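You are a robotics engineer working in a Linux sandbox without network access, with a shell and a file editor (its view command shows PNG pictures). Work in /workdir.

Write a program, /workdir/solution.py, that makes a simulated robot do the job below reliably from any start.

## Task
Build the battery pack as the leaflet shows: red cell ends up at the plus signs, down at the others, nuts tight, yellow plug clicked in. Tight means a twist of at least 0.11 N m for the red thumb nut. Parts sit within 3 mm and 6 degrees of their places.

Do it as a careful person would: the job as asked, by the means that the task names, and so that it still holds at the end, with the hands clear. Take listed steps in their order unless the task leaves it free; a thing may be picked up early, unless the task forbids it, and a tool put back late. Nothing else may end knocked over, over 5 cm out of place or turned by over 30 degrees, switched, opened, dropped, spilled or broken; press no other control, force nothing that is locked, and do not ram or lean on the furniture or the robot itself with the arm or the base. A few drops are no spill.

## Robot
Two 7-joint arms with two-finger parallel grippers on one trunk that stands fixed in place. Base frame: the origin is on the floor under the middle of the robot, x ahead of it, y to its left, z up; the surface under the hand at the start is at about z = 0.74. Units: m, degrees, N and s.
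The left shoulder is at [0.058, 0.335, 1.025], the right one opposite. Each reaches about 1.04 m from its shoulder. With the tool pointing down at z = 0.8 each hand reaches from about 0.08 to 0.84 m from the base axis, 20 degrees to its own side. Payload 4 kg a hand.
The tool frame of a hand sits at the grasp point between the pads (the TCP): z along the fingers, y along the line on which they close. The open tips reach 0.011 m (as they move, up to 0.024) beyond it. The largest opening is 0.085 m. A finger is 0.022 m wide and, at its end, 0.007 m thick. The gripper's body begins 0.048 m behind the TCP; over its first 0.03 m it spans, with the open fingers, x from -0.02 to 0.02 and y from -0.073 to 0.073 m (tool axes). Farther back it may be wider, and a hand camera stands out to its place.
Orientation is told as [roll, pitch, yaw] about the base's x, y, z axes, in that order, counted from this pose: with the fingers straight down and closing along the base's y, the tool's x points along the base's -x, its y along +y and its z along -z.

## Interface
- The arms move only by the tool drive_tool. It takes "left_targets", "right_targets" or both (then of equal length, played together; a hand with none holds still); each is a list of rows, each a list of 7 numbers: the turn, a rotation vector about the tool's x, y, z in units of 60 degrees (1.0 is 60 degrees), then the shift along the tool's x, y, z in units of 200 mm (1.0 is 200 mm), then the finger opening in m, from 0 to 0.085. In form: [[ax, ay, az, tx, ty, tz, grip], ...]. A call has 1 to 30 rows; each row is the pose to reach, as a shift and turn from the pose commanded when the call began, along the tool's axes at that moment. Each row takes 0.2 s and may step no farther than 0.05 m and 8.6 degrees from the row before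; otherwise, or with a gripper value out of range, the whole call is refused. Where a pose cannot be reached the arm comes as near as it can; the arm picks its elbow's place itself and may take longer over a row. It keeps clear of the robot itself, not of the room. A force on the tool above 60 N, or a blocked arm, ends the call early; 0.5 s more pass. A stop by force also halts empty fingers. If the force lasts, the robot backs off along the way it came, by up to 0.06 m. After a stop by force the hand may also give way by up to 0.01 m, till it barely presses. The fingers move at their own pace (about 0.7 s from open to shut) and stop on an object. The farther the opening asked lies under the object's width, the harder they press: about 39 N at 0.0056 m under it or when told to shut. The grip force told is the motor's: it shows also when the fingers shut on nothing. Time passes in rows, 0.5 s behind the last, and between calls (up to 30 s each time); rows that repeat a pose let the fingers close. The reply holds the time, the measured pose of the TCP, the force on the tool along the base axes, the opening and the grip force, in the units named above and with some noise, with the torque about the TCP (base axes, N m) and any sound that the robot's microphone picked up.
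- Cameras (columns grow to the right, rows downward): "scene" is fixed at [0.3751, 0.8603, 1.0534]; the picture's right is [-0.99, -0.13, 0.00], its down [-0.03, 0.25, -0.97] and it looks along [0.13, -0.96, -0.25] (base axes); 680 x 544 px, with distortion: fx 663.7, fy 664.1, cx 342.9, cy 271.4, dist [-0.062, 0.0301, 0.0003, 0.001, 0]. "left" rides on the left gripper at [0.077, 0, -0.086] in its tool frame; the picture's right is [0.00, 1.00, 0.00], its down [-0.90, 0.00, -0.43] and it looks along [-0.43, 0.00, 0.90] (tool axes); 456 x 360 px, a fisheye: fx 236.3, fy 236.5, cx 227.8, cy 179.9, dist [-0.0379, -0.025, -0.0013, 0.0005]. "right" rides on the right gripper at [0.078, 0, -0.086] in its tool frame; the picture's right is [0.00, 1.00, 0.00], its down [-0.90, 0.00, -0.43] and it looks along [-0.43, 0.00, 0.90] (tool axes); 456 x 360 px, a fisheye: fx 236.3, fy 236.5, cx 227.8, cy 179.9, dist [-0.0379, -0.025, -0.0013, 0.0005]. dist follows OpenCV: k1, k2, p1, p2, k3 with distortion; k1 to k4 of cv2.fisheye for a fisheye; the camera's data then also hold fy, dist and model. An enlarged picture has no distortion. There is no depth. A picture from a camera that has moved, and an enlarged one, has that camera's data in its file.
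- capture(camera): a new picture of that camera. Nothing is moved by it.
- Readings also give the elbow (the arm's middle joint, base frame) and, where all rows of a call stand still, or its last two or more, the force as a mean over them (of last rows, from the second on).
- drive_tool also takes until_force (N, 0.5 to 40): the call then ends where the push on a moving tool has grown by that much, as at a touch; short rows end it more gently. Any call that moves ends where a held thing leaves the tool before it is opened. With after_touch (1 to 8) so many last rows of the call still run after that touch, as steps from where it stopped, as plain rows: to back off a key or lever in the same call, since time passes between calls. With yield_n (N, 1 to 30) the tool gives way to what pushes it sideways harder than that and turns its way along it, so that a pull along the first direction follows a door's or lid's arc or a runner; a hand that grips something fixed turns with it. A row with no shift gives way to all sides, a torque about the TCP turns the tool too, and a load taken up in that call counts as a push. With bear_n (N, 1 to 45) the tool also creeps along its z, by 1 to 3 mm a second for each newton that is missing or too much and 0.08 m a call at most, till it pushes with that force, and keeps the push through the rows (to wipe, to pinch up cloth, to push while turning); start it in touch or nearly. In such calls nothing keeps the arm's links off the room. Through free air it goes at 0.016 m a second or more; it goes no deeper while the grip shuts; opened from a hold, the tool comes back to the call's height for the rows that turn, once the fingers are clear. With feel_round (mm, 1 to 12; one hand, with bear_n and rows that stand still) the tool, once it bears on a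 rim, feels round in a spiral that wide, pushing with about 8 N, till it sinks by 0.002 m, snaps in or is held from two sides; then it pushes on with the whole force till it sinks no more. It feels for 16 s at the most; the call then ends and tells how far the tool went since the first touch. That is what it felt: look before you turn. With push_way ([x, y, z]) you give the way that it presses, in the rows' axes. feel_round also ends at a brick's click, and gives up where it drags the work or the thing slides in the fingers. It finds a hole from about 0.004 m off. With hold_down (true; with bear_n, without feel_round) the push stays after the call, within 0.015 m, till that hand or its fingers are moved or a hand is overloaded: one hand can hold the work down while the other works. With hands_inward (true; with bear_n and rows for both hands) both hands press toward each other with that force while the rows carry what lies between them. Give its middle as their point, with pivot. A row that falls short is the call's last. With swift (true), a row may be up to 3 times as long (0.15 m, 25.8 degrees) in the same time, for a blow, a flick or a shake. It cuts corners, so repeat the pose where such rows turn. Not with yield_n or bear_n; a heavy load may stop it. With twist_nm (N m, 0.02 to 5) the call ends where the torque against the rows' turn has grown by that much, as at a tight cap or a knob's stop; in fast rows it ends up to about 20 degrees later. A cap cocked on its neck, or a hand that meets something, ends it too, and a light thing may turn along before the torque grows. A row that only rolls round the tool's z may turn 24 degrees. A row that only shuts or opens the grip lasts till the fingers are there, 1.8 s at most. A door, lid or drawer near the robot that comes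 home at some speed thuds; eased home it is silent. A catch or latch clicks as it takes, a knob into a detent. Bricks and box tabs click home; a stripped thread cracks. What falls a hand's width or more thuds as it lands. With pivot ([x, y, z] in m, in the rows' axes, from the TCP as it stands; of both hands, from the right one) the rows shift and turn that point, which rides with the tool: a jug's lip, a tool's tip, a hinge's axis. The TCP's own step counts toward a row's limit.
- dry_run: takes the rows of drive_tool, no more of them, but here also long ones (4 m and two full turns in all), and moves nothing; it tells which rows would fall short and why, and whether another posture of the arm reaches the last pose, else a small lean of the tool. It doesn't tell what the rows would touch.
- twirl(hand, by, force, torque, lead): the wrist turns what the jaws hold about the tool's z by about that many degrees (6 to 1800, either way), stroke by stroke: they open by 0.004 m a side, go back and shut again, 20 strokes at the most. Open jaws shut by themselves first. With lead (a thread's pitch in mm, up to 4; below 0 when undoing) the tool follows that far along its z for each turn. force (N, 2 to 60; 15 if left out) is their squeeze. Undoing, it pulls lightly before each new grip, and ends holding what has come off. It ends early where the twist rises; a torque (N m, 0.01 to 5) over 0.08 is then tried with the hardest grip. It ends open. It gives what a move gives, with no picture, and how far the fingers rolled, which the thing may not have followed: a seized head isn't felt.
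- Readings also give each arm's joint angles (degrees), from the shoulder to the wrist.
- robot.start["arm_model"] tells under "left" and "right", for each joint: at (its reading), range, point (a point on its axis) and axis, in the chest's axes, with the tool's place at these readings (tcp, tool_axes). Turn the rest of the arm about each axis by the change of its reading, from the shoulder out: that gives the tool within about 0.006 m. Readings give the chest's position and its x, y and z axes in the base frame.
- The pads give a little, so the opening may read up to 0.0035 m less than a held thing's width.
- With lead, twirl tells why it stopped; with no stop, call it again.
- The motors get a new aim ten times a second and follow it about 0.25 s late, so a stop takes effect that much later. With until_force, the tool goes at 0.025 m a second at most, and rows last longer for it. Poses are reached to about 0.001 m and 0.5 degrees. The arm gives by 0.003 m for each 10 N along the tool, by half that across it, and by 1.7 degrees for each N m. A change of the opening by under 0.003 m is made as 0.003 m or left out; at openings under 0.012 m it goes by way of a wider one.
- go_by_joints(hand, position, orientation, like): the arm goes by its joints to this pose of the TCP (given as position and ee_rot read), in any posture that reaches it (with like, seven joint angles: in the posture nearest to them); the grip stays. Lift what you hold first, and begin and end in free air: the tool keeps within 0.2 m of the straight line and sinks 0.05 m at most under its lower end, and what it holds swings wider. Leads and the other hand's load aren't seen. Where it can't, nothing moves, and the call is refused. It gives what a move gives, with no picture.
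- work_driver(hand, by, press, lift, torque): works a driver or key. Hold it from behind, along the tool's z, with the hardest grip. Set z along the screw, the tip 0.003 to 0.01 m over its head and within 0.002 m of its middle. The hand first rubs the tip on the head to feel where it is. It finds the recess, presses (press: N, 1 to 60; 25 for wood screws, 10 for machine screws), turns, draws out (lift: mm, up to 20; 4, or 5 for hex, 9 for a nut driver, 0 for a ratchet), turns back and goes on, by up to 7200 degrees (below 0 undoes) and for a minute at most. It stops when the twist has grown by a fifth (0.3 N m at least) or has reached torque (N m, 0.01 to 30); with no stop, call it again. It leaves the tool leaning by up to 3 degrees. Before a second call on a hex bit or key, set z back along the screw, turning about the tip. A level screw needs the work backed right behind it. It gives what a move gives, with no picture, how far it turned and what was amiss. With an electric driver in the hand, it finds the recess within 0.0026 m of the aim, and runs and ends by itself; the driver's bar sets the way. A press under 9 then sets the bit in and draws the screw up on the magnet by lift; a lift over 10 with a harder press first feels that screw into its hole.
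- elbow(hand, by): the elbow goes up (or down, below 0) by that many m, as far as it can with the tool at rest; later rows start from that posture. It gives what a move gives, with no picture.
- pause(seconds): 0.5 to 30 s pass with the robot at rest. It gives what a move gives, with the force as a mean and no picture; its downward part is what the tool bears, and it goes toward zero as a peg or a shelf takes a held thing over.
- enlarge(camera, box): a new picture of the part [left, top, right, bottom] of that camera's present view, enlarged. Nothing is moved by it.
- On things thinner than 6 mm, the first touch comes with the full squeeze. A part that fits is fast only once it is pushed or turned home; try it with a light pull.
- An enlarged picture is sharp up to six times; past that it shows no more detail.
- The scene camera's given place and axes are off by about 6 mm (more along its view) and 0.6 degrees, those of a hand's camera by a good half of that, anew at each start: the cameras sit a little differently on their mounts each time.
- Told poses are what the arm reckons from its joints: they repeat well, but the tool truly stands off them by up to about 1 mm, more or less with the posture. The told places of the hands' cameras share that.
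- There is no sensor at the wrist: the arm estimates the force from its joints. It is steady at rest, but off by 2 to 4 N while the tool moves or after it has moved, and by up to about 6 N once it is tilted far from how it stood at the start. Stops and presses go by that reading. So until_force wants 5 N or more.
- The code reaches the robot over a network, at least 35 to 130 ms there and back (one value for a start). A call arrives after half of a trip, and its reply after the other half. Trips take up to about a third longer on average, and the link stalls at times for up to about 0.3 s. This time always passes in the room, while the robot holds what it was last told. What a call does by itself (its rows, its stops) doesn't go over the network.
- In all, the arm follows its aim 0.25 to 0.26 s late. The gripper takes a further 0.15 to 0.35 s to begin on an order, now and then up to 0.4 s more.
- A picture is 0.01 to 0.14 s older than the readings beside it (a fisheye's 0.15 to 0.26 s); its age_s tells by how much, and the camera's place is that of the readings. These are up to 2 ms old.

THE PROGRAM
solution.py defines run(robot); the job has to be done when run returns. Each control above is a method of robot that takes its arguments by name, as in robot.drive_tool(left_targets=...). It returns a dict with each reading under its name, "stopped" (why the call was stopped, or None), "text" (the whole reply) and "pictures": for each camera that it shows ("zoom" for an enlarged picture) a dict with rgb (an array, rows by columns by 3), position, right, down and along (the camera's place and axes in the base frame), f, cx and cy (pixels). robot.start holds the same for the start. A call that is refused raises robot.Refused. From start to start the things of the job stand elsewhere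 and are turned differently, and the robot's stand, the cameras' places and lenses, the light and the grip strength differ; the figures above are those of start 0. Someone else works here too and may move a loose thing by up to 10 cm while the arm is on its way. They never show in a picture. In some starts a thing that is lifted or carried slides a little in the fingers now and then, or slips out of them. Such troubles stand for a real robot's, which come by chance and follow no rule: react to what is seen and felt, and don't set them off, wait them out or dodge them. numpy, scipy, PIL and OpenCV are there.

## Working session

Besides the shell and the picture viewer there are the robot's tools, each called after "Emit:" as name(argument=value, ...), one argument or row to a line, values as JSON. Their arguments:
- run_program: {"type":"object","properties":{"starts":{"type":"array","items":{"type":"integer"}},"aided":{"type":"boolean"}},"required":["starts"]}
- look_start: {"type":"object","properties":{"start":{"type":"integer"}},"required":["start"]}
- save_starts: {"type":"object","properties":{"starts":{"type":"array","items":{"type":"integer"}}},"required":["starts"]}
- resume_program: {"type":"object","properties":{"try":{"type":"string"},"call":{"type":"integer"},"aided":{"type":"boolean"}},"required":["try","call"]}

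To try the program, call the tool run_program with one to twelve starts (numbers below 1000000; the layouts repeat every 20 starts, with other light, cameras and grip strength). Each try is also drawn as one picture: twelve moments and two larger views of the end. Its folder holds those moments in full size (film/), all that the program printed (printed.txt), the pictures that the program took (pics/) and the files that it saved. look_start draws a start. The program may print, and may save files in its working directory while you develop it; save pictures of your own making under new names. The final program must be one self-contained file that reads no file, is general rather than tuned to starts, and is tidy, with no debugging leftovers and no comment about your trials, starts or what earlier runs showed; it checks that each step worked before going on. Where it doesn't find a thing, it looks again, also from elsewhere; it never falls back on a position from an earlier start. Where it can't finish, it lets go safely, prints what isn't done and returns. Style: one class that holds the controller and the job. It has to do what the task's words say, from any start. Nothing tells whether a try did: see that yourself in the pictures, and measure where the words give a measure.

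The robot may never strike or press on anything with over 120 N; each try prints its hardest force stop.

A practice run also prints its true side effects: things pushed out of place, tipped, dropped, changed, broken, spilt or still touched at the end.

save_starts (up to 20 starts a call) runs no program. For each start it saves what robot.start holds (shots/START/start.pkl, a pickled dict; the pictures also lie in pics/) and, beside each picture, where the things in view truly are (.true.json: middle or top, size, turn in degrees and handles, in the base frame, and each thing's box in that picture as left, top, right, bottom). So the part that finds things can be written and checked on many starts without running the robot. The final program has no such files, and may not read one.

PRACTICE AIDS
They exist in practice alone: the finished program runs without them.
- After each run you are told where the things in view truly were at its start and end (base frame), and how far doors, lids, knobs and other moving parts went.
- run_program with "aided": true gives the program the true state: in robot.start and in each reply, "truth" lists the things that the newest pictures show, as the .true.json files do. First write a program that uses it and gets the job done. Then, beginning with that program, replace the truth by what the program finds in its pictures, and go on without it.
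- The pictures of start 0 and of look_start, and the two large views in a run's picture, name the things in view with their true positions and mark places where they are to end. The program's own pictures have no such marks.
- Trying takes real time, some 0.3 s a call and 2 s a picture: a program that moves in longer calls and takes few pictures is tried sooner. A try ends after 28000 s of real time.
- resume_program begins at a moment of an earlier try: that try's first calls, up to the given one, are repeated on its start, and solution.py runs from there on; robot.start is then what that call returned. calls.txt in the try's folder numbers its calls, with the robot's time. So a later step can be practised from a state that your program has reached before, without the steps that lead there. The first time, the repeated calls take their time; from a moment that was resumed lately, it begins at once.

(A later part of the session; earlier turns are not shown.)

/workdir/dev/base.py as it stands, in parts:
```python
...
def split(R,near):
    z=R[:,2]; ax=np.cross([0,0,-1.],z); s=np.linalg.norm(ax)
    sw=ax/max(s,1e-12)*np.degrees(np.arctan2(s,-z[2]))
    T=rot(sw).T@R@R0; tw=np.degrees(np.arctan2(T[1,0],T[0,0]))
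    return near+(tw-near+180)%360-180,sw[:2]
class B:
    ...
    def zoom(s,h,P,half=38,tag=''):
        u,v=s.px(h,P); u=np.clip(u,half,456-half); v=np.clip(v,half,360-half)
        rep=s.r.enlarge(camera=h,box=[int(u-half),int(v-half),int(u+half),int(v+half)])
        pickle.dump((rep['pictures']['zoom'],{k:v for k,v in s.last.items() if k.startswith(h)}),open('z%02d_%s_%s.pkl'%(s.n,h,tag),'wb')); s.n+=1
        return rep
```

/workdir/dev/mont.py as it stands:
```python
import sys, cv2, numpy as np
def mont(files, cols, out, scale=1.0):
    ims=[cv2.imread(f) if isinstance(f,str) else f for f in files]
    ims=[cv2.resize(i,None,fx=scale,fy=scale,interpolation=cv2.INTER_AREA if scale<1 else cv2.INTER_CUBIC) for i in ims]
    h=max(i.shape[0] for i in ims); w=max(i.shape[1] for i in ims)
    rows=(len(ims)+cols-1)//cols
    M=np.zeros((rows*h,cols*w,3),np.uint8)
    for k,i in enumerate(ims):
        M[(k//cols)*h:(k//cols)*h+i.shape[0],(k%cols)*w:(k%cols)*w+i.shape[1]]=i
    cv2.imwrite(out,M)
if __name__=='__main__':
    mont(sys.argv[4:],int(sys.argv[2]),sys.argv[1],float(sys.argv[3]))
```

Emit:
run_program(
  starts=[0],
  aided=true,
)

```text
start 0: the program ran to its end; ended at 159 s after 96 calls; force stops 0; side effects: none; picture: runs/005_start0/film.png
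truly, at the start (base frame, m): green cell middle [0.493, 0.286, 0.759], turned -98.0 degrees; green cell middle [0.487, 0.245, 0.759], turned -98.0 degrees; green cell middle [0.482, 0.203, 0.759], turned -98.0 degrees; green cell middle [0.476, 0.162, 0.759], turned -98.0 degrees; green cell middle [0.47, 0.12, 0.759], turned -98.0 degrees; green cell middle [0.464, 0.078, 0.759], turned -98.0 degrees; grey cell frame middle [0.446, -0.28, 0.747], turned -78.0 degrees; copper link middle [0.687, 0.019, 0.748], turned 4.0 degrees; copper link middle [0.73, -0.351, 0.748], turned 39.0 degrees; copper link middle [0.48, 0.009, 0.748], turned 22.0 degrees; blue pack cover middle [0.576, -0.319, 0.747], turned -99.0 degrees; red thumb nut middle [0.599, 0.343, 0.746], turned 83.0 degrees; red thumb nut middle [0.709, 0.273, 0.746], turned 20.0 degrees; yellow arming plug middle [0.564, 0.188, 0.746], turned -127.0 degrees; cell board middle [0.479, 0.182, 0.745], turned -98.0 degrees; plug rest middle [0.632, 0.186, 0.746], turned -95.0 degrees
truly, at the end (base frame, m): green cell middle [0.493, 0.287, 0.759], turned -98.0 degrees; green cell middle [0.487, 0.245, 0.759], turned -98.0 degrees; green cell middle [0.482, 0.203, 0.759], turned -98.0 degrees; green cell middle [0.608, 0.042, 0.771], turned 168.0 degrees; green cell middle [0.47, 0.12, 0.759], turned -98.0 degrees; green cell middle [0.464, 0.079, 0.759], turned -98.0 degrees; grey cell frame middle [0.456, -0.202, 0.747], turned -78.0 degrees; copper link middle [0.687, 0.019, 0.748], turned 4.0 degrees; copper link middle [0.73, -0.351, 0.748], turned 39.0 degrees; copper link middle [0.48, 0.009, 0.748], turned 22.0 degrees; blue pack cover middle [0.576, -0.319, 0.747], turned -99.0 degrees; red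 thumb nut middle [0.599, 0.343, 0.746], turned 83.0 degrees; red thumb nut middle [0.709, 0.273, 0.746], turned 20.0 degrees; yellow arming plug middle [0.564, 0.188, 0.746], turned -127.0 degrees; cell holder middle [0.601, -0.034, 0.784], turned -95.0 degrees; plug rest middle [0.632, 0.186, 0.746], turned -95.0 degrees
ine, as far along as the tool got ["stopped in row 12 (right hand): the force on the tool changed by as much as was asked; the commanded pose now lies on the row's line, as far along as the tool got"]
touch t 110.1 [0.5202, -0.1695, 0.7588] [-0.2, -0.2, -89.8] F [-3.6, 3.1, -0.6] o 0.0853 0.9 j [9.2, 47.0, -15.8, 97.2, 18.8, 38.7, 55.1]
rest t 111.2 [0.5203, -0.1695, 0.7589] [-0.1, -0.2, -89.8] F [-3.8, 3.2, -1.1] o 0.0853 0.5 j [9.3, 46.9, -15.7, 97.2, 18.8, 38.6, 55.1]
 t 113.8 [0.5004, -0.2507, 0.9502] [0.0, 44.7, -89.9] F [-1.6, 3.8, -0.8] o 0.0405 0.1 j [-50.4, 45.7, -55.2, 97.7, -10.4, 56.3, 100.2]
 t 117.4 [0.4612, 0.1634, 0.8271] [0.2, 0.0, -8.0] F [0.4, 0.5, 1.3] o 0.0326 0.1 j [-1.7, 39.3, -36.7, 105.4, 32.0, 46.1, 136.4]
 t 119.1 [0.4619, 0.1644, 0.7775] [0.2, 0.0, -8.0] F [0.9, 0.1, 2.4] o 0.0326 0.0 j [0.9, 44.3, -32.5, 107.3, 36.6, 39.3, 132.6]
grip t 120.5 [0.462, 0.1643, 0.7776] [0.2, 0.0, -8.0] F [0.8, -0.1, 2.4] o 0.0228 38.9 j [0.9, 44.2, -32.5, 107.4, 36.7, 39.3, 132.6]
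 t 122.3 [0.4624, 0.1643, 0.858] [0.2, 0.0, -7.9] F [-0.9, 0.2, -1.1] o 0.0228 38.5 j [-3.8, 36.8, -39.6, 103.4, 29.8, 50.8, 138.3]
present t 132.2 [0.4796, 0.0234, 0.9034] [-0.1, -45.2, -90.3] F [-1.2, -0.6, -3.3] o 0.0224 39.3 j [9.8, 34.7, -2.5, 107.9, -64.2, 48.8, -51.9]
 t 134.4 [0.4796, -0.0549, 0.9545] [0.0, 45.1, -89.9] F [-2.0, 1.8, -0.2] o 0.0405 0.0 j [-28.4, 41.9, -56.5, 105.1, -16.0, 35.5, 86.5]
 t 136.7 [0.4802, -0.019, 0.919] [0.0, 45.1, -89.9] F [-0.2, 3.3, -0.9] o 0.0405 0.1 j [-21.7, 46.0, -54.0, 105.9, -15.2, 28.2, 85.6]
grip t 138.3 [0.4801, -0.019, 0.9192] [-0.1, 45.1, -90.0] F [-0.3, 3.3, -1.1] o 0.0228 38.2 j [-21.7, 46.0, -54.0, 105.9, -15.3, 28.2, 85.6]
 t 138.3 [0.4799, 0.0236, 0.9032] [0.0, -45.2, -90.3] F [-0.1, -0.3, -1.5] o 0.0224 39.0 j [9.8, 34.7, -2.5, 107.9, -64.3, 48.8, -51.8]
let go t 139.7 [0.4802, -0.019, 0.919] [0.0, 45.1, -89.9] F [0.5, 3.2, -0.5] o 0.0228 38.4 j [-21.7, 45.9, -54.0, 105.9, -15.2, 28.2, 85.6]
 t 139.7 [0.4794, 0.0236, 0.9031] [0.0, -45.2, -90.3] F [0.2, -0.7, -1.1] o 0.0401 0.0 j [9.8, 34.7, -2.5, 108.0, -64.3, 48.7, -51.8]
 t 151.3 [0.6076, 0.0408, 0.8193] [0.0, 0.2, -95.0] F [0.3, 3.3, -2.7] o 0.0228 38.5 j [29.3, 60.9, -12.9, 49.2, 11.8, 70.8, 45.4]
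down t 154.6 [0.608, 0.0412, 0.7982] [-0.1, 0.1, -95.0] F [-0.5, 1.7, 4.7] o 0.0228 38.6 j [29.4, 62.4, -12.7, 49.9, 12.0, 68.7, 45.2]
 t 155.7 [0.6081, 0.0413, 0.7982] [-0.1, 0.1, -95.0] F [-0.1, 1.8, 4.6] o 0.0228 38.3 j [29.4, 62.4, -12.7, 49.9, 12.0, 68.7, 45.2]
```

```bash
cd /workdir; grep -v '^   !' runs/005_start0/printed.txt | cut -c1-175 | head -40; grep '^   !' runs/005_start0/printed.txt | cut -c1-200 | sort | uniq -c; python3 - <<'E'
import cv2,glob,sys,pickle
sys.path.insert(0,'dev')
from mont import mont
f=sorted(glob.glob('runs/005_start0/z*.pkl'))
def im(x):
    a=pickle.load(open(x,'rb'))[0]['rgb'][:,:,::-1].astype(float)
    a=(255*(a/255)**0.75).astype('uint8').copy(); cv2.putText(a,x.split('/')[-1][1:-4],(5,25),0,0.8,(0,255,255),2); return a
z=sorted(glob.glob('runs/005_start0/pics/*zoom.png'))
sc=[cv2.imread(x) for x in z if cv2.imread(x).shape[0]>456]
r=cv2.imread(sorted(glob.glob('runs/005_start0/pics/*right.png'))[-1])
mont([im(x) for x in f[20:]]+[cv2.resize(sc[0],(456,456)),r],4,'dev/m.png',0.9)
E
```

```text
 t 5.1 [0.6022, -0.0677, 0.8702] [-0.1, -0.2, -89.8] F [0.0, 2.2, -0.4] o 0.0853 0.1 j [16.7, 50.2, -19.7, 64.3, 16.3, 68.2, 54.3]
 t 7.2 [0.6021, -0.0686, 0.9697] [0.1, 0.3, -90.3] F [-0.1, 2.0, -1.6] o 0.0853 0.1 j [16.9, 45.3, -20.6, 55.0, 14.4, 81.6, 55.9]
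 t 11.1 [0.6476, -0.0224, 0.8706] [-0.2, -0.1, 0.1] F [1.1, 1.8, -0.7] o 0.0853 0.0 j [16.9, 61.9, -35.2, 43.7, 31.2, 81.0, 139.3]
 t 13.9 [0.6335, -0.055, 0.8698] [0.2, 0.0, -44.7] F [0.5, 2.8, -2.6] o 0.0853 0.1 j [14.9, 56.0, -27.4, 54.3, 23.4, 74.0, 97.5]
 t 17.8 [0.5711, -0.0548, 0.8705] [-0.2, 0.1, -135.2] F [0.0, 3.6, -1.5] o 0.0853 0.0 j [24.2, 45.8, -7.5, 71.0, 5.7, 63.6, 12.8]
 t 20.6 [0.5569, -0.0227, 0.8691] [0.3, -0.2, 179.9] F [-1.1, 2.8, -3.7] o 0.0853 0.1 j [33.6, 46.1, 3.9, 69.9, -2.9, 64.4, -29.8]
 t 24.5 [0.6023, 0.0216, 0.8707] [0.0, 0.1, 90.2] F [-1.6, 0.8, 0.6] o 0.0853 0.1 j [41.9, 55.8, 24.1, 51.7, -20.3, 75.9, -112.4]
 t 26.8 [0.6023, -0.0456, 0.9054] [-0.1, -25.0, 90.0] F [-0.3, 2.6, -1.6] o 0.0853 0.2 j [21.8, 42.8, 11.2, 75.7, -37.1, 61.0, -85.8]
 t 31.6 [0.4982, -0.0225, 0.8687] [-0.2, 25.1, 179.6] F [0.0, 5.4, -0.3] o 0.0853 0.0 j [60.4, 33.0, 22.5, 106.3, 11.7, 24.5, -53.4]
 t 35.5 [0.5506, -0.0685, 0.8911] [19.7, -0.1, -89.8] F [-1.4, 2.7, 0.4] o 0.0853 0.0 j [26.2, 32.8, -11.7, 96.8, 29.2, 38.0, 34.0]
 t 41.4 [0.6023, 0.0218, 0.8703] [0.0, -0.2, 90.0] F [0.8, 1.2, 0.4] o 0.0853 0.1 j [24.0, 52.3, -13.2, 58.2, 11.2, 70.7, 54.0]
 t 43.5 [0.6029, 0.0224, 0.9693] [0.0, 0.3, 90.0] F [0.6, 0.8, 0.8] o 0.0853 0.1 j [24.2, 48.4, -14.0, 47.6, 10.2, 84.8, 55.5]
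 t 47.5 [0.6472, -0.0221, 0.8698] [-0.1, 0.0, 0.1] F [-1.1, -0.2, 1.2] o 0.0853 0.1 j [24.0, 64.7, -27.8, 34.3, 25.0, 84.3, 140.6]
 t 50.2 [0.6341, 0.0083, 0.8711] [-0.1, -0.1, 45.0] F [1.7, -0.1, 0.5] o 0.0853 0.0 j [22.2, 58.5, -20.8, 46.4, 18.1, 77.3, 97.5]
 t 54.1 [0.5701, 0.0091, 0.8697] [0.0, 0.0, 134.6] F [1.2, -0.9, -0.2] o 0.0853 0.0 j [31.0, 48.5, -2.2, 65.0, 1.9, 66.6, 12.2]
 t 56.9 [0.5575, -0.0232, 0.87] [-0.3, -0.2, -179.8] F [1.1, 0.1, 0.6] o 0.0853 0.1 j [39.1, 49.6, 8.5, 62.7, -6.8, 68.5, -31.3]
 t 60.9 [0.6023, -0.0675, 0.8702] [-0.1, 0.1, -89.8] F [-1.2, 1.7, 0.7] o 0.0853 0.0 j [44.1, 60.7, 26.4, 41.1, -23.1, 81.8, -117.1]
 t 63.2 [0.6026, -0.0006, 0.9054] [0.3, -25.2, -90.1] F [0.0, -0.5, -0.7] o 0.0853 0.0 j [28.1, 44.8, 15.5, 72.3, -40.2, 61.8, -88.7]
 t 68.0 [0.4978, -0.0229, 0.8687] [0.0, 25.0, 179.9] F [-0.1, 0.6, -0.1] o 0.0853 0.1 j [64.9, 36.5, 24.6, 99.7, 7.4, 29.1, -52.8]
 t 71.9 [0.5514, 0.0219, 0.891] [-20.1, 0.1, 90.2] F [-1.0, 1.1, 0.3] o 0.0853 0.1 j [33.9, 35.4, -7.3, 91.4, 26.4, 40.5, 32.2]
above t 77.4 [0.5191, -0.1704, 0.7744] [0.1, 0.1, -90.1] F [0.2, 3.1, -0.8] o 0.0 31.2 j [8.8, 45.0, -16.0, 97.5, 17.6, 39.8, 56.0]
touch t 79.6 [0.5194, -0.1702, 0.7639] [0.1, 0.1, -90.1] F [-1.2, 2.7, -0.1] o 0.0 31.5 j [9.1, 46.1, -15.6, 97.6, 18.0, 38.6, 55.6]
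rest t 80.7 [0.5196, -0.1702, 0.7639] [0.1, 0.1, -90.1] F [-1.0, 2.7, -0.7] o 0.0 30.6 j [9.1, 46.1, -15.6, 97.7, 18.0, 38.5, 55.6]
above t 83.3 [0.5206, -0.1697, 0.7745] [-0.3, 0.0, -90.1] F [0.2, 1.9, -1.7] o 0.0119 0.1 j [8.7, 45.3, -16.3, 96.7, 17.5, 40.8, 56.1]
touch t 85.5 [0.5207, -0.1692, 0.7643] [-0.4, 0.0, -90.1] F [-3.6, 2.0, -1.5] o 0.0119 0.0 j [9.0, 46.4, -15.9, 96.9, 17.9, 39.5, 55.8]
rest t 86.6 [0.5208, -0.1692, 0.7643] [-0.4, 0.0, -90.1] F [-3.2, 2.1, -2.0] o 0.0119 0.1 j [9.0, 46.4, -15.9, 96.8, 17.9, 39.5, 55.8]
above t 89.3 [0.52, -0.1696, 0.7748] [0.2, -0.2, -89.8] F [0.8, 0.5, -0.7] o 0.0221 0.0 j [9.1, 45.0, -16.0, 97.3, 18.1, 40.1, 55.7]
touch t 91.6 [0.5207, -0.1701, 0.7641] [0.1, -0.2, -89.8] F [-1.3, 2.0, -0.2] o 0.0221 0.1 j [9.3, 46.2, -15.6, 97.4, 18.5, 38.9, 55.4]
rest t 92.7 [0.5209, -0.1699, 0.7641] [0.2, -0.2, -89.8] F [-0.9, 2.5, -0.6] o 0.0221 0.0 j [9.3, 46.2, -15.6, 97.4, 18.5, 38.8, 55.4]
above t 95.3 [0.5208, -0.1702, 0.775] [-0.3, -0.3, -89.8] F [-2.1, 1.6, -0.6] o 0.036 0.1 j [8.8, 45.3, -16.3, 96.6, 18.0, 40.9, 55.9]
touch t 97.7 [0.521, -0.1697, 0.763] [-0.2, -0.2, -89.8] F [-1.9, 2.6, 0.4] o 0.036 0.1 j [9.1, 46.6, -15.8, 96.9, 18.4, 39.4, 55.6]
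rest t 98.8 [0.521, -0.1697, 0.763] [-0.2, -0.2, -89.8] F [-1.7, 2.9, 0.2] o 0.036 0.0 j [9.1, 46.6, -15.8, 96.9, 18.4, 39.4, 55.6]
above t 101.4 [0.5198, -0.1698, 0.7751] [0.1, 0.3, -90.3] F [-0.4, 1.7, -1.1] o 0.05 0.0 j [8.5, 45.1, -16.5, 97.4, 17.8, 39.9, 55.6]
touch t 103.4 [0.5194, -0.1696, 0.7669] [0.1, 0.3, -90.3] F [-1.0, 2.2, -0.8] o 0.05 0.0 j [8.7, 45.9, -16.1, 97.7, 18.2, 38.8, 55.3]
rest t 104.5 [0.5197, -0.1696, 0.767] [0.1, 0.3, -90.3] F [-0.9, 2.2, -0.8] o 0.05 0.1 j [8.7, 45.9, -16.1, 97.6, 18.1, 38.9, 55.3]
above t 107.2 [0.5207, -0.1701, 0.7752] [0.0, -0.2, -89.9] F [-0.6, 1.8, -2.3] o 0.0847 0.1 j [8.8, 45.2, -16.4, 96.9, 18.2, 40.6, 55.6]
touch t 110.1 [0.5202, -0.1695, 0.7588] [-0.2, -0.2, -89.8] F [-3.6, 3.1, -0.6] o 0.0853 0.9 j [9.2, 47.0, -15.8, 97.2, 18.8, 38.7, 55.1]
rest t 111.2 [0.5203, -0.1695, 0.7589] [-0.1, -0.2, -89.8] F [-3.8, 3.2, -1.1] o 0.0853 0.5 j [9.3, 46.9, -15.7, 97.2, 18.8, 38.6, 55.1]
 t 113.8 [0.5004, -0.2507, 0.9502] [0.0, 44.7, -89.9] F [-1.6, 3.8, -0.8] o 0.0405 0.1 j [-50.4, 45.7, -55.2, 97.7, -10.4, 56.3, 100.2]
 t 117.4 [0.4612, 0.1634, 0.8271] [0.2, 0.0, -8.0] F [0.4, 0.5, 1.3] o 0.0326 0.1 j [-1.7, 39.3, -36.7, 105.4, 32.0, 46.1, 136.4]
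      1    ! stopped in row 12 (right hand): the force on the tool changed by as much as was asked; the commanded pose now lies on the row's line, as far along as the tool got ["stopped in row 12 (right hand)
      1    ! stopped in row 7 (right hand): the force on the tool changed by as much as was asked; the commanded pose now lies on the row's line, as far along as the tool got ["stopped in row 7 (right hand): 
      3    ! stopped in row 8 (right hand): the force on the tool changed by as much as was asked; the commanded pose now lies on the row's line, as far along as the tool got ["stopped in row 8 (right hand): 
      1    ! stopped in row 9 (right hand): the force on the tool changed by as much as was asked; the commanded pose now lies on the row's line, as far along as the tool got ["stopped in row 9 (right hand): 
```

View /workdir/dev/m.png

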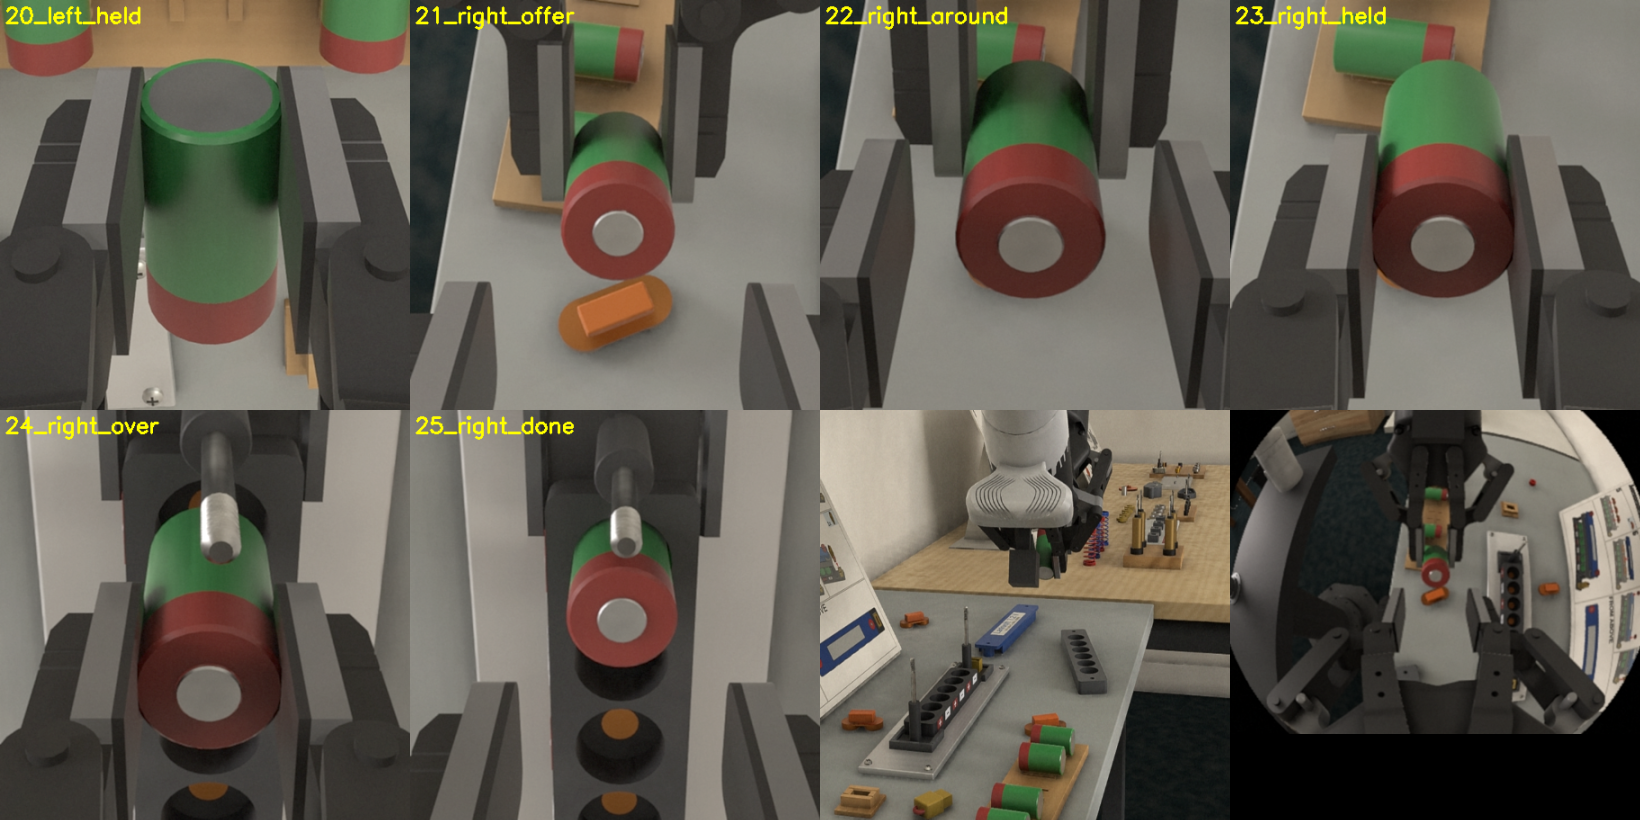

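```bash
cd /workdir
cat > dev/t3.py <<'E'
import cv2,glob,sys,pickle,numpy as np
sys.path.insert(0,'dev')
from base import *
from scipy.optimize import least_squares
np.set_printoptions(precision=3,suppress=True,linewidth=200)
H=np.array([0.6023,-0.023,0.75]); u=np.array([np.cos(np.radians(-95)),np.sin(np.radians(-95)),0])
def get(x):
    pic,rd=pickle.load(open(x,'rb')); out=[]
    im=pic['rgb'].astype(float); s=(im[...,0]-im[...,2])
    m=((im[...,0]>1.3*im[...,1])&(im[...,1]>1.3*im[...,2])&(s>25)).astype('uint8')
    n,lab,st,ce=cv2.connectedComponentsWithStats(m)
    M=np.array([pic['right'],pic['down'],pic['along']]).T
    for k in range(1,n):
        x0,y0,w,h,a=st[k]
        if a<60 or x0<3 or y0<3 or x0+w>453 or y0+h>453: continue
        mm=cv2.dilate((lab==k).astype('uint8'),np.ones((7,7)))>0
        lev=np.median(s[lab==k]); W=np.clip((s/lev-0.15)/0.7,0,1)*mm
        yy,xx=np.nonzero(mm); c=np.array([(W[yy,xx]*xx).sum(),(W[yy,xx]*yy).sum()])/W.sum()
        d=M@np.array([(c[0]-pic['cx'])/pic['f'],(c[1]-pic['cy'])/pic['f'],1]); t=(0.75-pic['position'][2])/d[2]
        P=pic['position']+t*d
        dia=2000*np.sqrt(W.sum()/pic['f']**2*t**3/(pic['position'][2]-0.75)/np.pi)
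        ang=np.degrees(np.arctan(np.hypot(*d[:2])/-d[2]))
        if 9<dia<10.6 and abs(np.cross(u,P-H)[2])<0.01 and ang<28: out.append((pic,c,P,dia,ang))
    return out
cal={}
for h in('right','left'):
    obs=[(i,)+o for i,x in enumerate(sorted(glob.glob(f'runs/005_start0/z*{h}_cal.pkl'))) for o in get(x)]
    def res(x):
        out=[]
        for i,pic,c,P,d,ang in obs:
            k=round((P-H)@u/0.0255+2.5)
            Q=np.array([x[6],x[7],x[8]])+np.array([np.cos(x[9]),np.sin(x[9]),0])*(k-2.5)*x[10]
            M=np.array([pic['right'],pic['down'],pic['along']]).T
            C=pic['position']+M@x[:3]; M=M@Rot.from_rotvec(x[3:6]).as_matrix()
            v=M.T@(Q-C)
            out+=list((v[:2]/v[2]-np.array([c[0]-pic['cx'],c[1]-pic['cy']])/pic['f'])*v[2]*1000)
        return np.array(out+list(x[:3]/0.003*0.1)+list(x[3:6]/0.006*0.1))
    r=least_squares(res,[0,0,0,0,0,0,0.602,-0.022,0.75,np.radians(-95),0.0254],x_scale=0.001)
    print(h,r.x[:3]*1000,np.degrees(r.x[3:6]),r.x[6:9]*1000,np.degrees(r.x[9]),r.x[10]*1000)
    I=np.array([o[0] for o in obs]); F=r.fun[:-6].reshape(-1,2)
    for i in np.unique(I): print('  ',i,(I==i).sum(),F[I==i].mean(0),F[I==i].std(0),np.array([[o[4],o[5]] for o in obs if o[0]==i]).round(1).T.tolist())
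    print(np.sqrt(np.diag(np.linalg.inv(r.jac.T@r.jac)))*0.1*1000)
    cal[h]=r.x
pickle.dump(cal,open('dev/cal0.pkl','wb'))
E
python3 dev/t3.py
```

```text
right [-1.483  3.518 -6.774] [-0.023  0.245  0.019] [602.888 -21.747 750.339] -95.36890562011203 25.910576570770942
   0 6 [ 0.019 -0.041] [0.006 0.028] [[9.9, 9.9, 9.9, 9.9, 10.0, 10.0], [9.3, 2.6, 4.8, 11.5, 18.0, 24.0]]
   1 6 [ 0.017 -0.006] [0.006 0.007] [[10.0, 10.0, 10.0, 10.0, 10.0, 10.0], [6.6, 2.0, 2.9, 7.6, 12.2, 16.6]]
   2 6 [-0.06  -0.054] [0.078 0.015] [[9.9, 9.9, 9.9, 9.9, 9.9, 9.9], [17.7, 12.4, 8.7, 9.5, 14.0, 19.5]]
   3 6 [0.072 0.107] [0.02  0.005] [[9.9, 9.9, 9.9, 9.9, 9.9, 10.0], [14.2, 9.0, 7.0, 10.6, 16.2, 22.0]]
   4 6 [-0.053 -0.001] [0.026 0.019] [[9.9, 9.9, 9.9, 9.9, 9.9, 9.9], [12.3, 6.9, 5.9, 10.8, 16.8, 22.7]]
   5 6 [ 0.002 -0.016] [0.011 0.013] [[9.9, 9.9, 9.9, 9.9, 9.9, 9.9], [18.1, 12.5, 8.6, 9.2, 13.7, 19.3]]
   6 6 [ 0.003 -0.09 ] [0.009 0.02 ] [[9.8, 9.9, 9.9, 9.9, 10.0, 10.0], [8.6, 1.9, 5.3, 12.0, 18.5, 24.5]]
   7 2 [0.055 0.167] [0.001 0.019] [[9.9, 10.0], [18.1, 24.2]]
   8 6 [-0.017  0.061] [0.062 0.019] [[10.1, 10.1, 10.1, 10.1, 10.0, 10.0], [23.9, 20.6, 18.3, 17.7, 19.0, 21.7]]
   9 5 [-0.001 -0.017] [0.026 0.005] [[10.0, 10.0, 10.0, 10.0, 10.1], [23.0, 21.2, 20.9, 22.2, 24.8]]
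[0.158 0.171 0.585 0.451 1.828 3.936 0.018 0.015 0.073 4.353 0.068]
left [ 0.481 -1.474  5.802] [-0.066  0.127  0.305] [602.906 -21.567 749.648] -95.13043205069135 25.968789636468042
   0 6 [-0.095 -0.136] [0.011 0.04 ] [[10.4, 10.4, 10.5, 10.5, 10.5, 10.6], [9.5, 2.2, 5.2, 12.3, 19.2, 25.5]]
   1 6 [-0.037 -0.059] [0.019 0.021] [[10.3, 10.4, 10.4, 10.4, 10.4, 10.4], [6.6, 1.7, 3.2, 8.1, 12.9, 17.5]]
   2 6 [ 0.307 -0.002] [0.018 0.014] [[10.5, 10.5, 10.5, 10.5, 10.5, 10.5], [19.1, 13.3, 9.0, 9.5, 14.1, 20.0]]
   3 6 [0.005 0.125] [0.04  0.055] [[10.4, 10.4, 10.5, 10.5, 10.5, 10.5], [12.8, 7.2, 6.5, 11.7, 18.0, 24.1]]
   4 6 [-0.005 -0.256] [0.034 0.025] [[10.4, 10.4, 10.5, 10.5, 10.5, 10.6], [13.4, 7.7, 6.3, 11.3, 17.6, 23.8]]
   5 6 [0.062 0.148] [0.039 0.023] [[10.5, 10.5, 10.5, 10.5, 10.5, 10.4], [19.5, 13.6, 9.0, 9.0, 13.5, 19.4]]
   6 5 [-0.167 -0.114] [0.01  0.024] [[10.5, 10.5, 10.5, 10.5, 10.5], [3.2, 4.3, 11.5, 18.4, 24.7]]
   7 2 [-0.082  0.251] [0.001 0.016] [[10.4, 10.4], [16.3, 22.9]]
   8 6 [-0.004  0.139] [0.036 0.002] [[10.5, 10.5, 10.5, 10.5, 10.5, 10.5], [24.6, 21.0, 18.4, 17.7, 19.1, 22.1]]
   9 5 [-0.079  0.061] [0.005 0.009] [[10.5, 10.5, 10.5, 10.5, 10.5], [20.6, 19.6, 20.4, 23.0, 26.6]]
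[0.152 0.156 0.538 0.457 1.839 3.935 0.016 0.015 0.073 4.354 0.066]
```

```bash
cd /workdir
cat > dev/t4.py <<'E'
import cv2,glob,sys,pickle,json,numpy as np
np.set_printoptions(precision=2,suppress=True,linewidth=200)
def proj(pic,P):
    M=np.array([pic['right'],pic['down'],pic['along']]); v=(np.asarray(P)-pic['position'])@M.T
    r=np.hypot(v[...,0],v[...,1])+1e-9; th=np.arctan2(r,v[...,2]); k=pic['dist']
    td=th*(1+k[0]*th**2+k[1]*th**4+k[2]*th**6+k[3]*th**8)
    return np.stack([pic['cx']+pic['f']*td*v[...,0]/r,pic['cy']+pic['fy']*td*v[...,1]/r],-1)
S={}; tiles=[]
for s in range(20):
    st=pickle.load(open(f'shots/{s}/start.pkl','rb'))
    for h in('left','right'):
        pic=st['pictures'][h]; im=pic['rgb']
        for t in json.load(open(f'shots/{s}/pics/000_{h}.true.json'))['things']:
            if 'box' not in t or t['name'] in('leaflet','cell holder'): continue
            x0,y0,x1,y1=t['box']; a=im[y0:y1+1,x0:x1+1].reshape(-1,3).astype(float)
            if len(a)<60 or x0<50 or x1>405 or y1>215: continue
            ch=a.max(1)-a.min(1); sel=a[ch>=np.percentile(ch,75)] if t['name']!='grey cell frame' else a[a.sum(1)<np.percentile(a.sum(1),40)]
            c=np.median(sel,0); hsv=cv2.cvtColor(np.float32([[c/255]]),cv2.COLOR_RGB2HSV)[0,0]
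            S.setdefault(t['name'],[]).append([(hsv[0]+60)%360-60,hsv[1],hsv[2]])
        X,Y=np.meshgrid(np.arange(1.0,0.2,-0.002),np.arange(0.65,-0.65,-0.002),indexing='ij')
        uv=proj(pic,np.stack([X,Y,np.full_like(X,0.747)],-1)).astype('float32')
        o=cv2.remap(im,uv[...,0],uv[...,1],cv2.INTER_LINEAR)
        if h=='left': L=o
        else: tiles.append(np.where((Y>0)[...,None],L,o)[:,:,::-1].copy())
for k,v in S.items(): print(k,len(v),np.percentile(v,[0,5,50,95,100],axis=0).T.tolist().__repr__()[:0],*np.percentile(v,[0,5,50,95,100],axis=0).T)
sys.path.insert(0,'dev'); from mont import mont
mont([tiles[i] for i in (1,3,5,6,9,10,12,14,17)],3,'dev/m.png',0.9)
E
python3 dev/t4.py
```

```text
green cell 151  [ 11.08  13.96  36.52 126.41 131.25] [0.29 0.38 0.5  0.61 0.63] [0.29 0.3  0.37 0.63 0.67]
red thumb nut 32  [2.9  3.19 4.49 5.99 6.59] [0.72 0.73 0.78 0.81 0.83] [0.3  0.32 0.42 0.47 0.48]
yellow arming plug 27  [39.16 39.69 42.5  47.04 47.84] [0.54 0.58 0.66 0.71 0.72] [0.38 0.39 0.47 0.56 0.7 ]
cell board 13  [32.5  34.35 40.   57.23 58.06] [0.36 0.38 0.46 0.53 0.55] [0.31 0.32 0.36 0.64 0.68]
plug rest 17  [30.39 30.49 32.11 34.58 36.33] [0.42 0.43 0.49 0.53 0.53] [0.44 0.45 0.49 0.6  0.67]
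grey cell frame 16  [  0.    22.5   45.43 180.   180.  ] [0.   0.01 0.08 0.14 0.15] [0.15 0.16 0.23 0.33 0.34]
copper link 58  [19.4  20.3  21.68 23.61 24.91] [0.69 0.72 0.77 0.82 0.84] [0.37 0.4  0.58 0.75 0.92]
blue pack cover 11  [218.18 218.38 220.   220.95 221.18] [0.53 0.53 0.59 0.63 0.63] [0.3  0.32 0.37 0.48 0.49]
```

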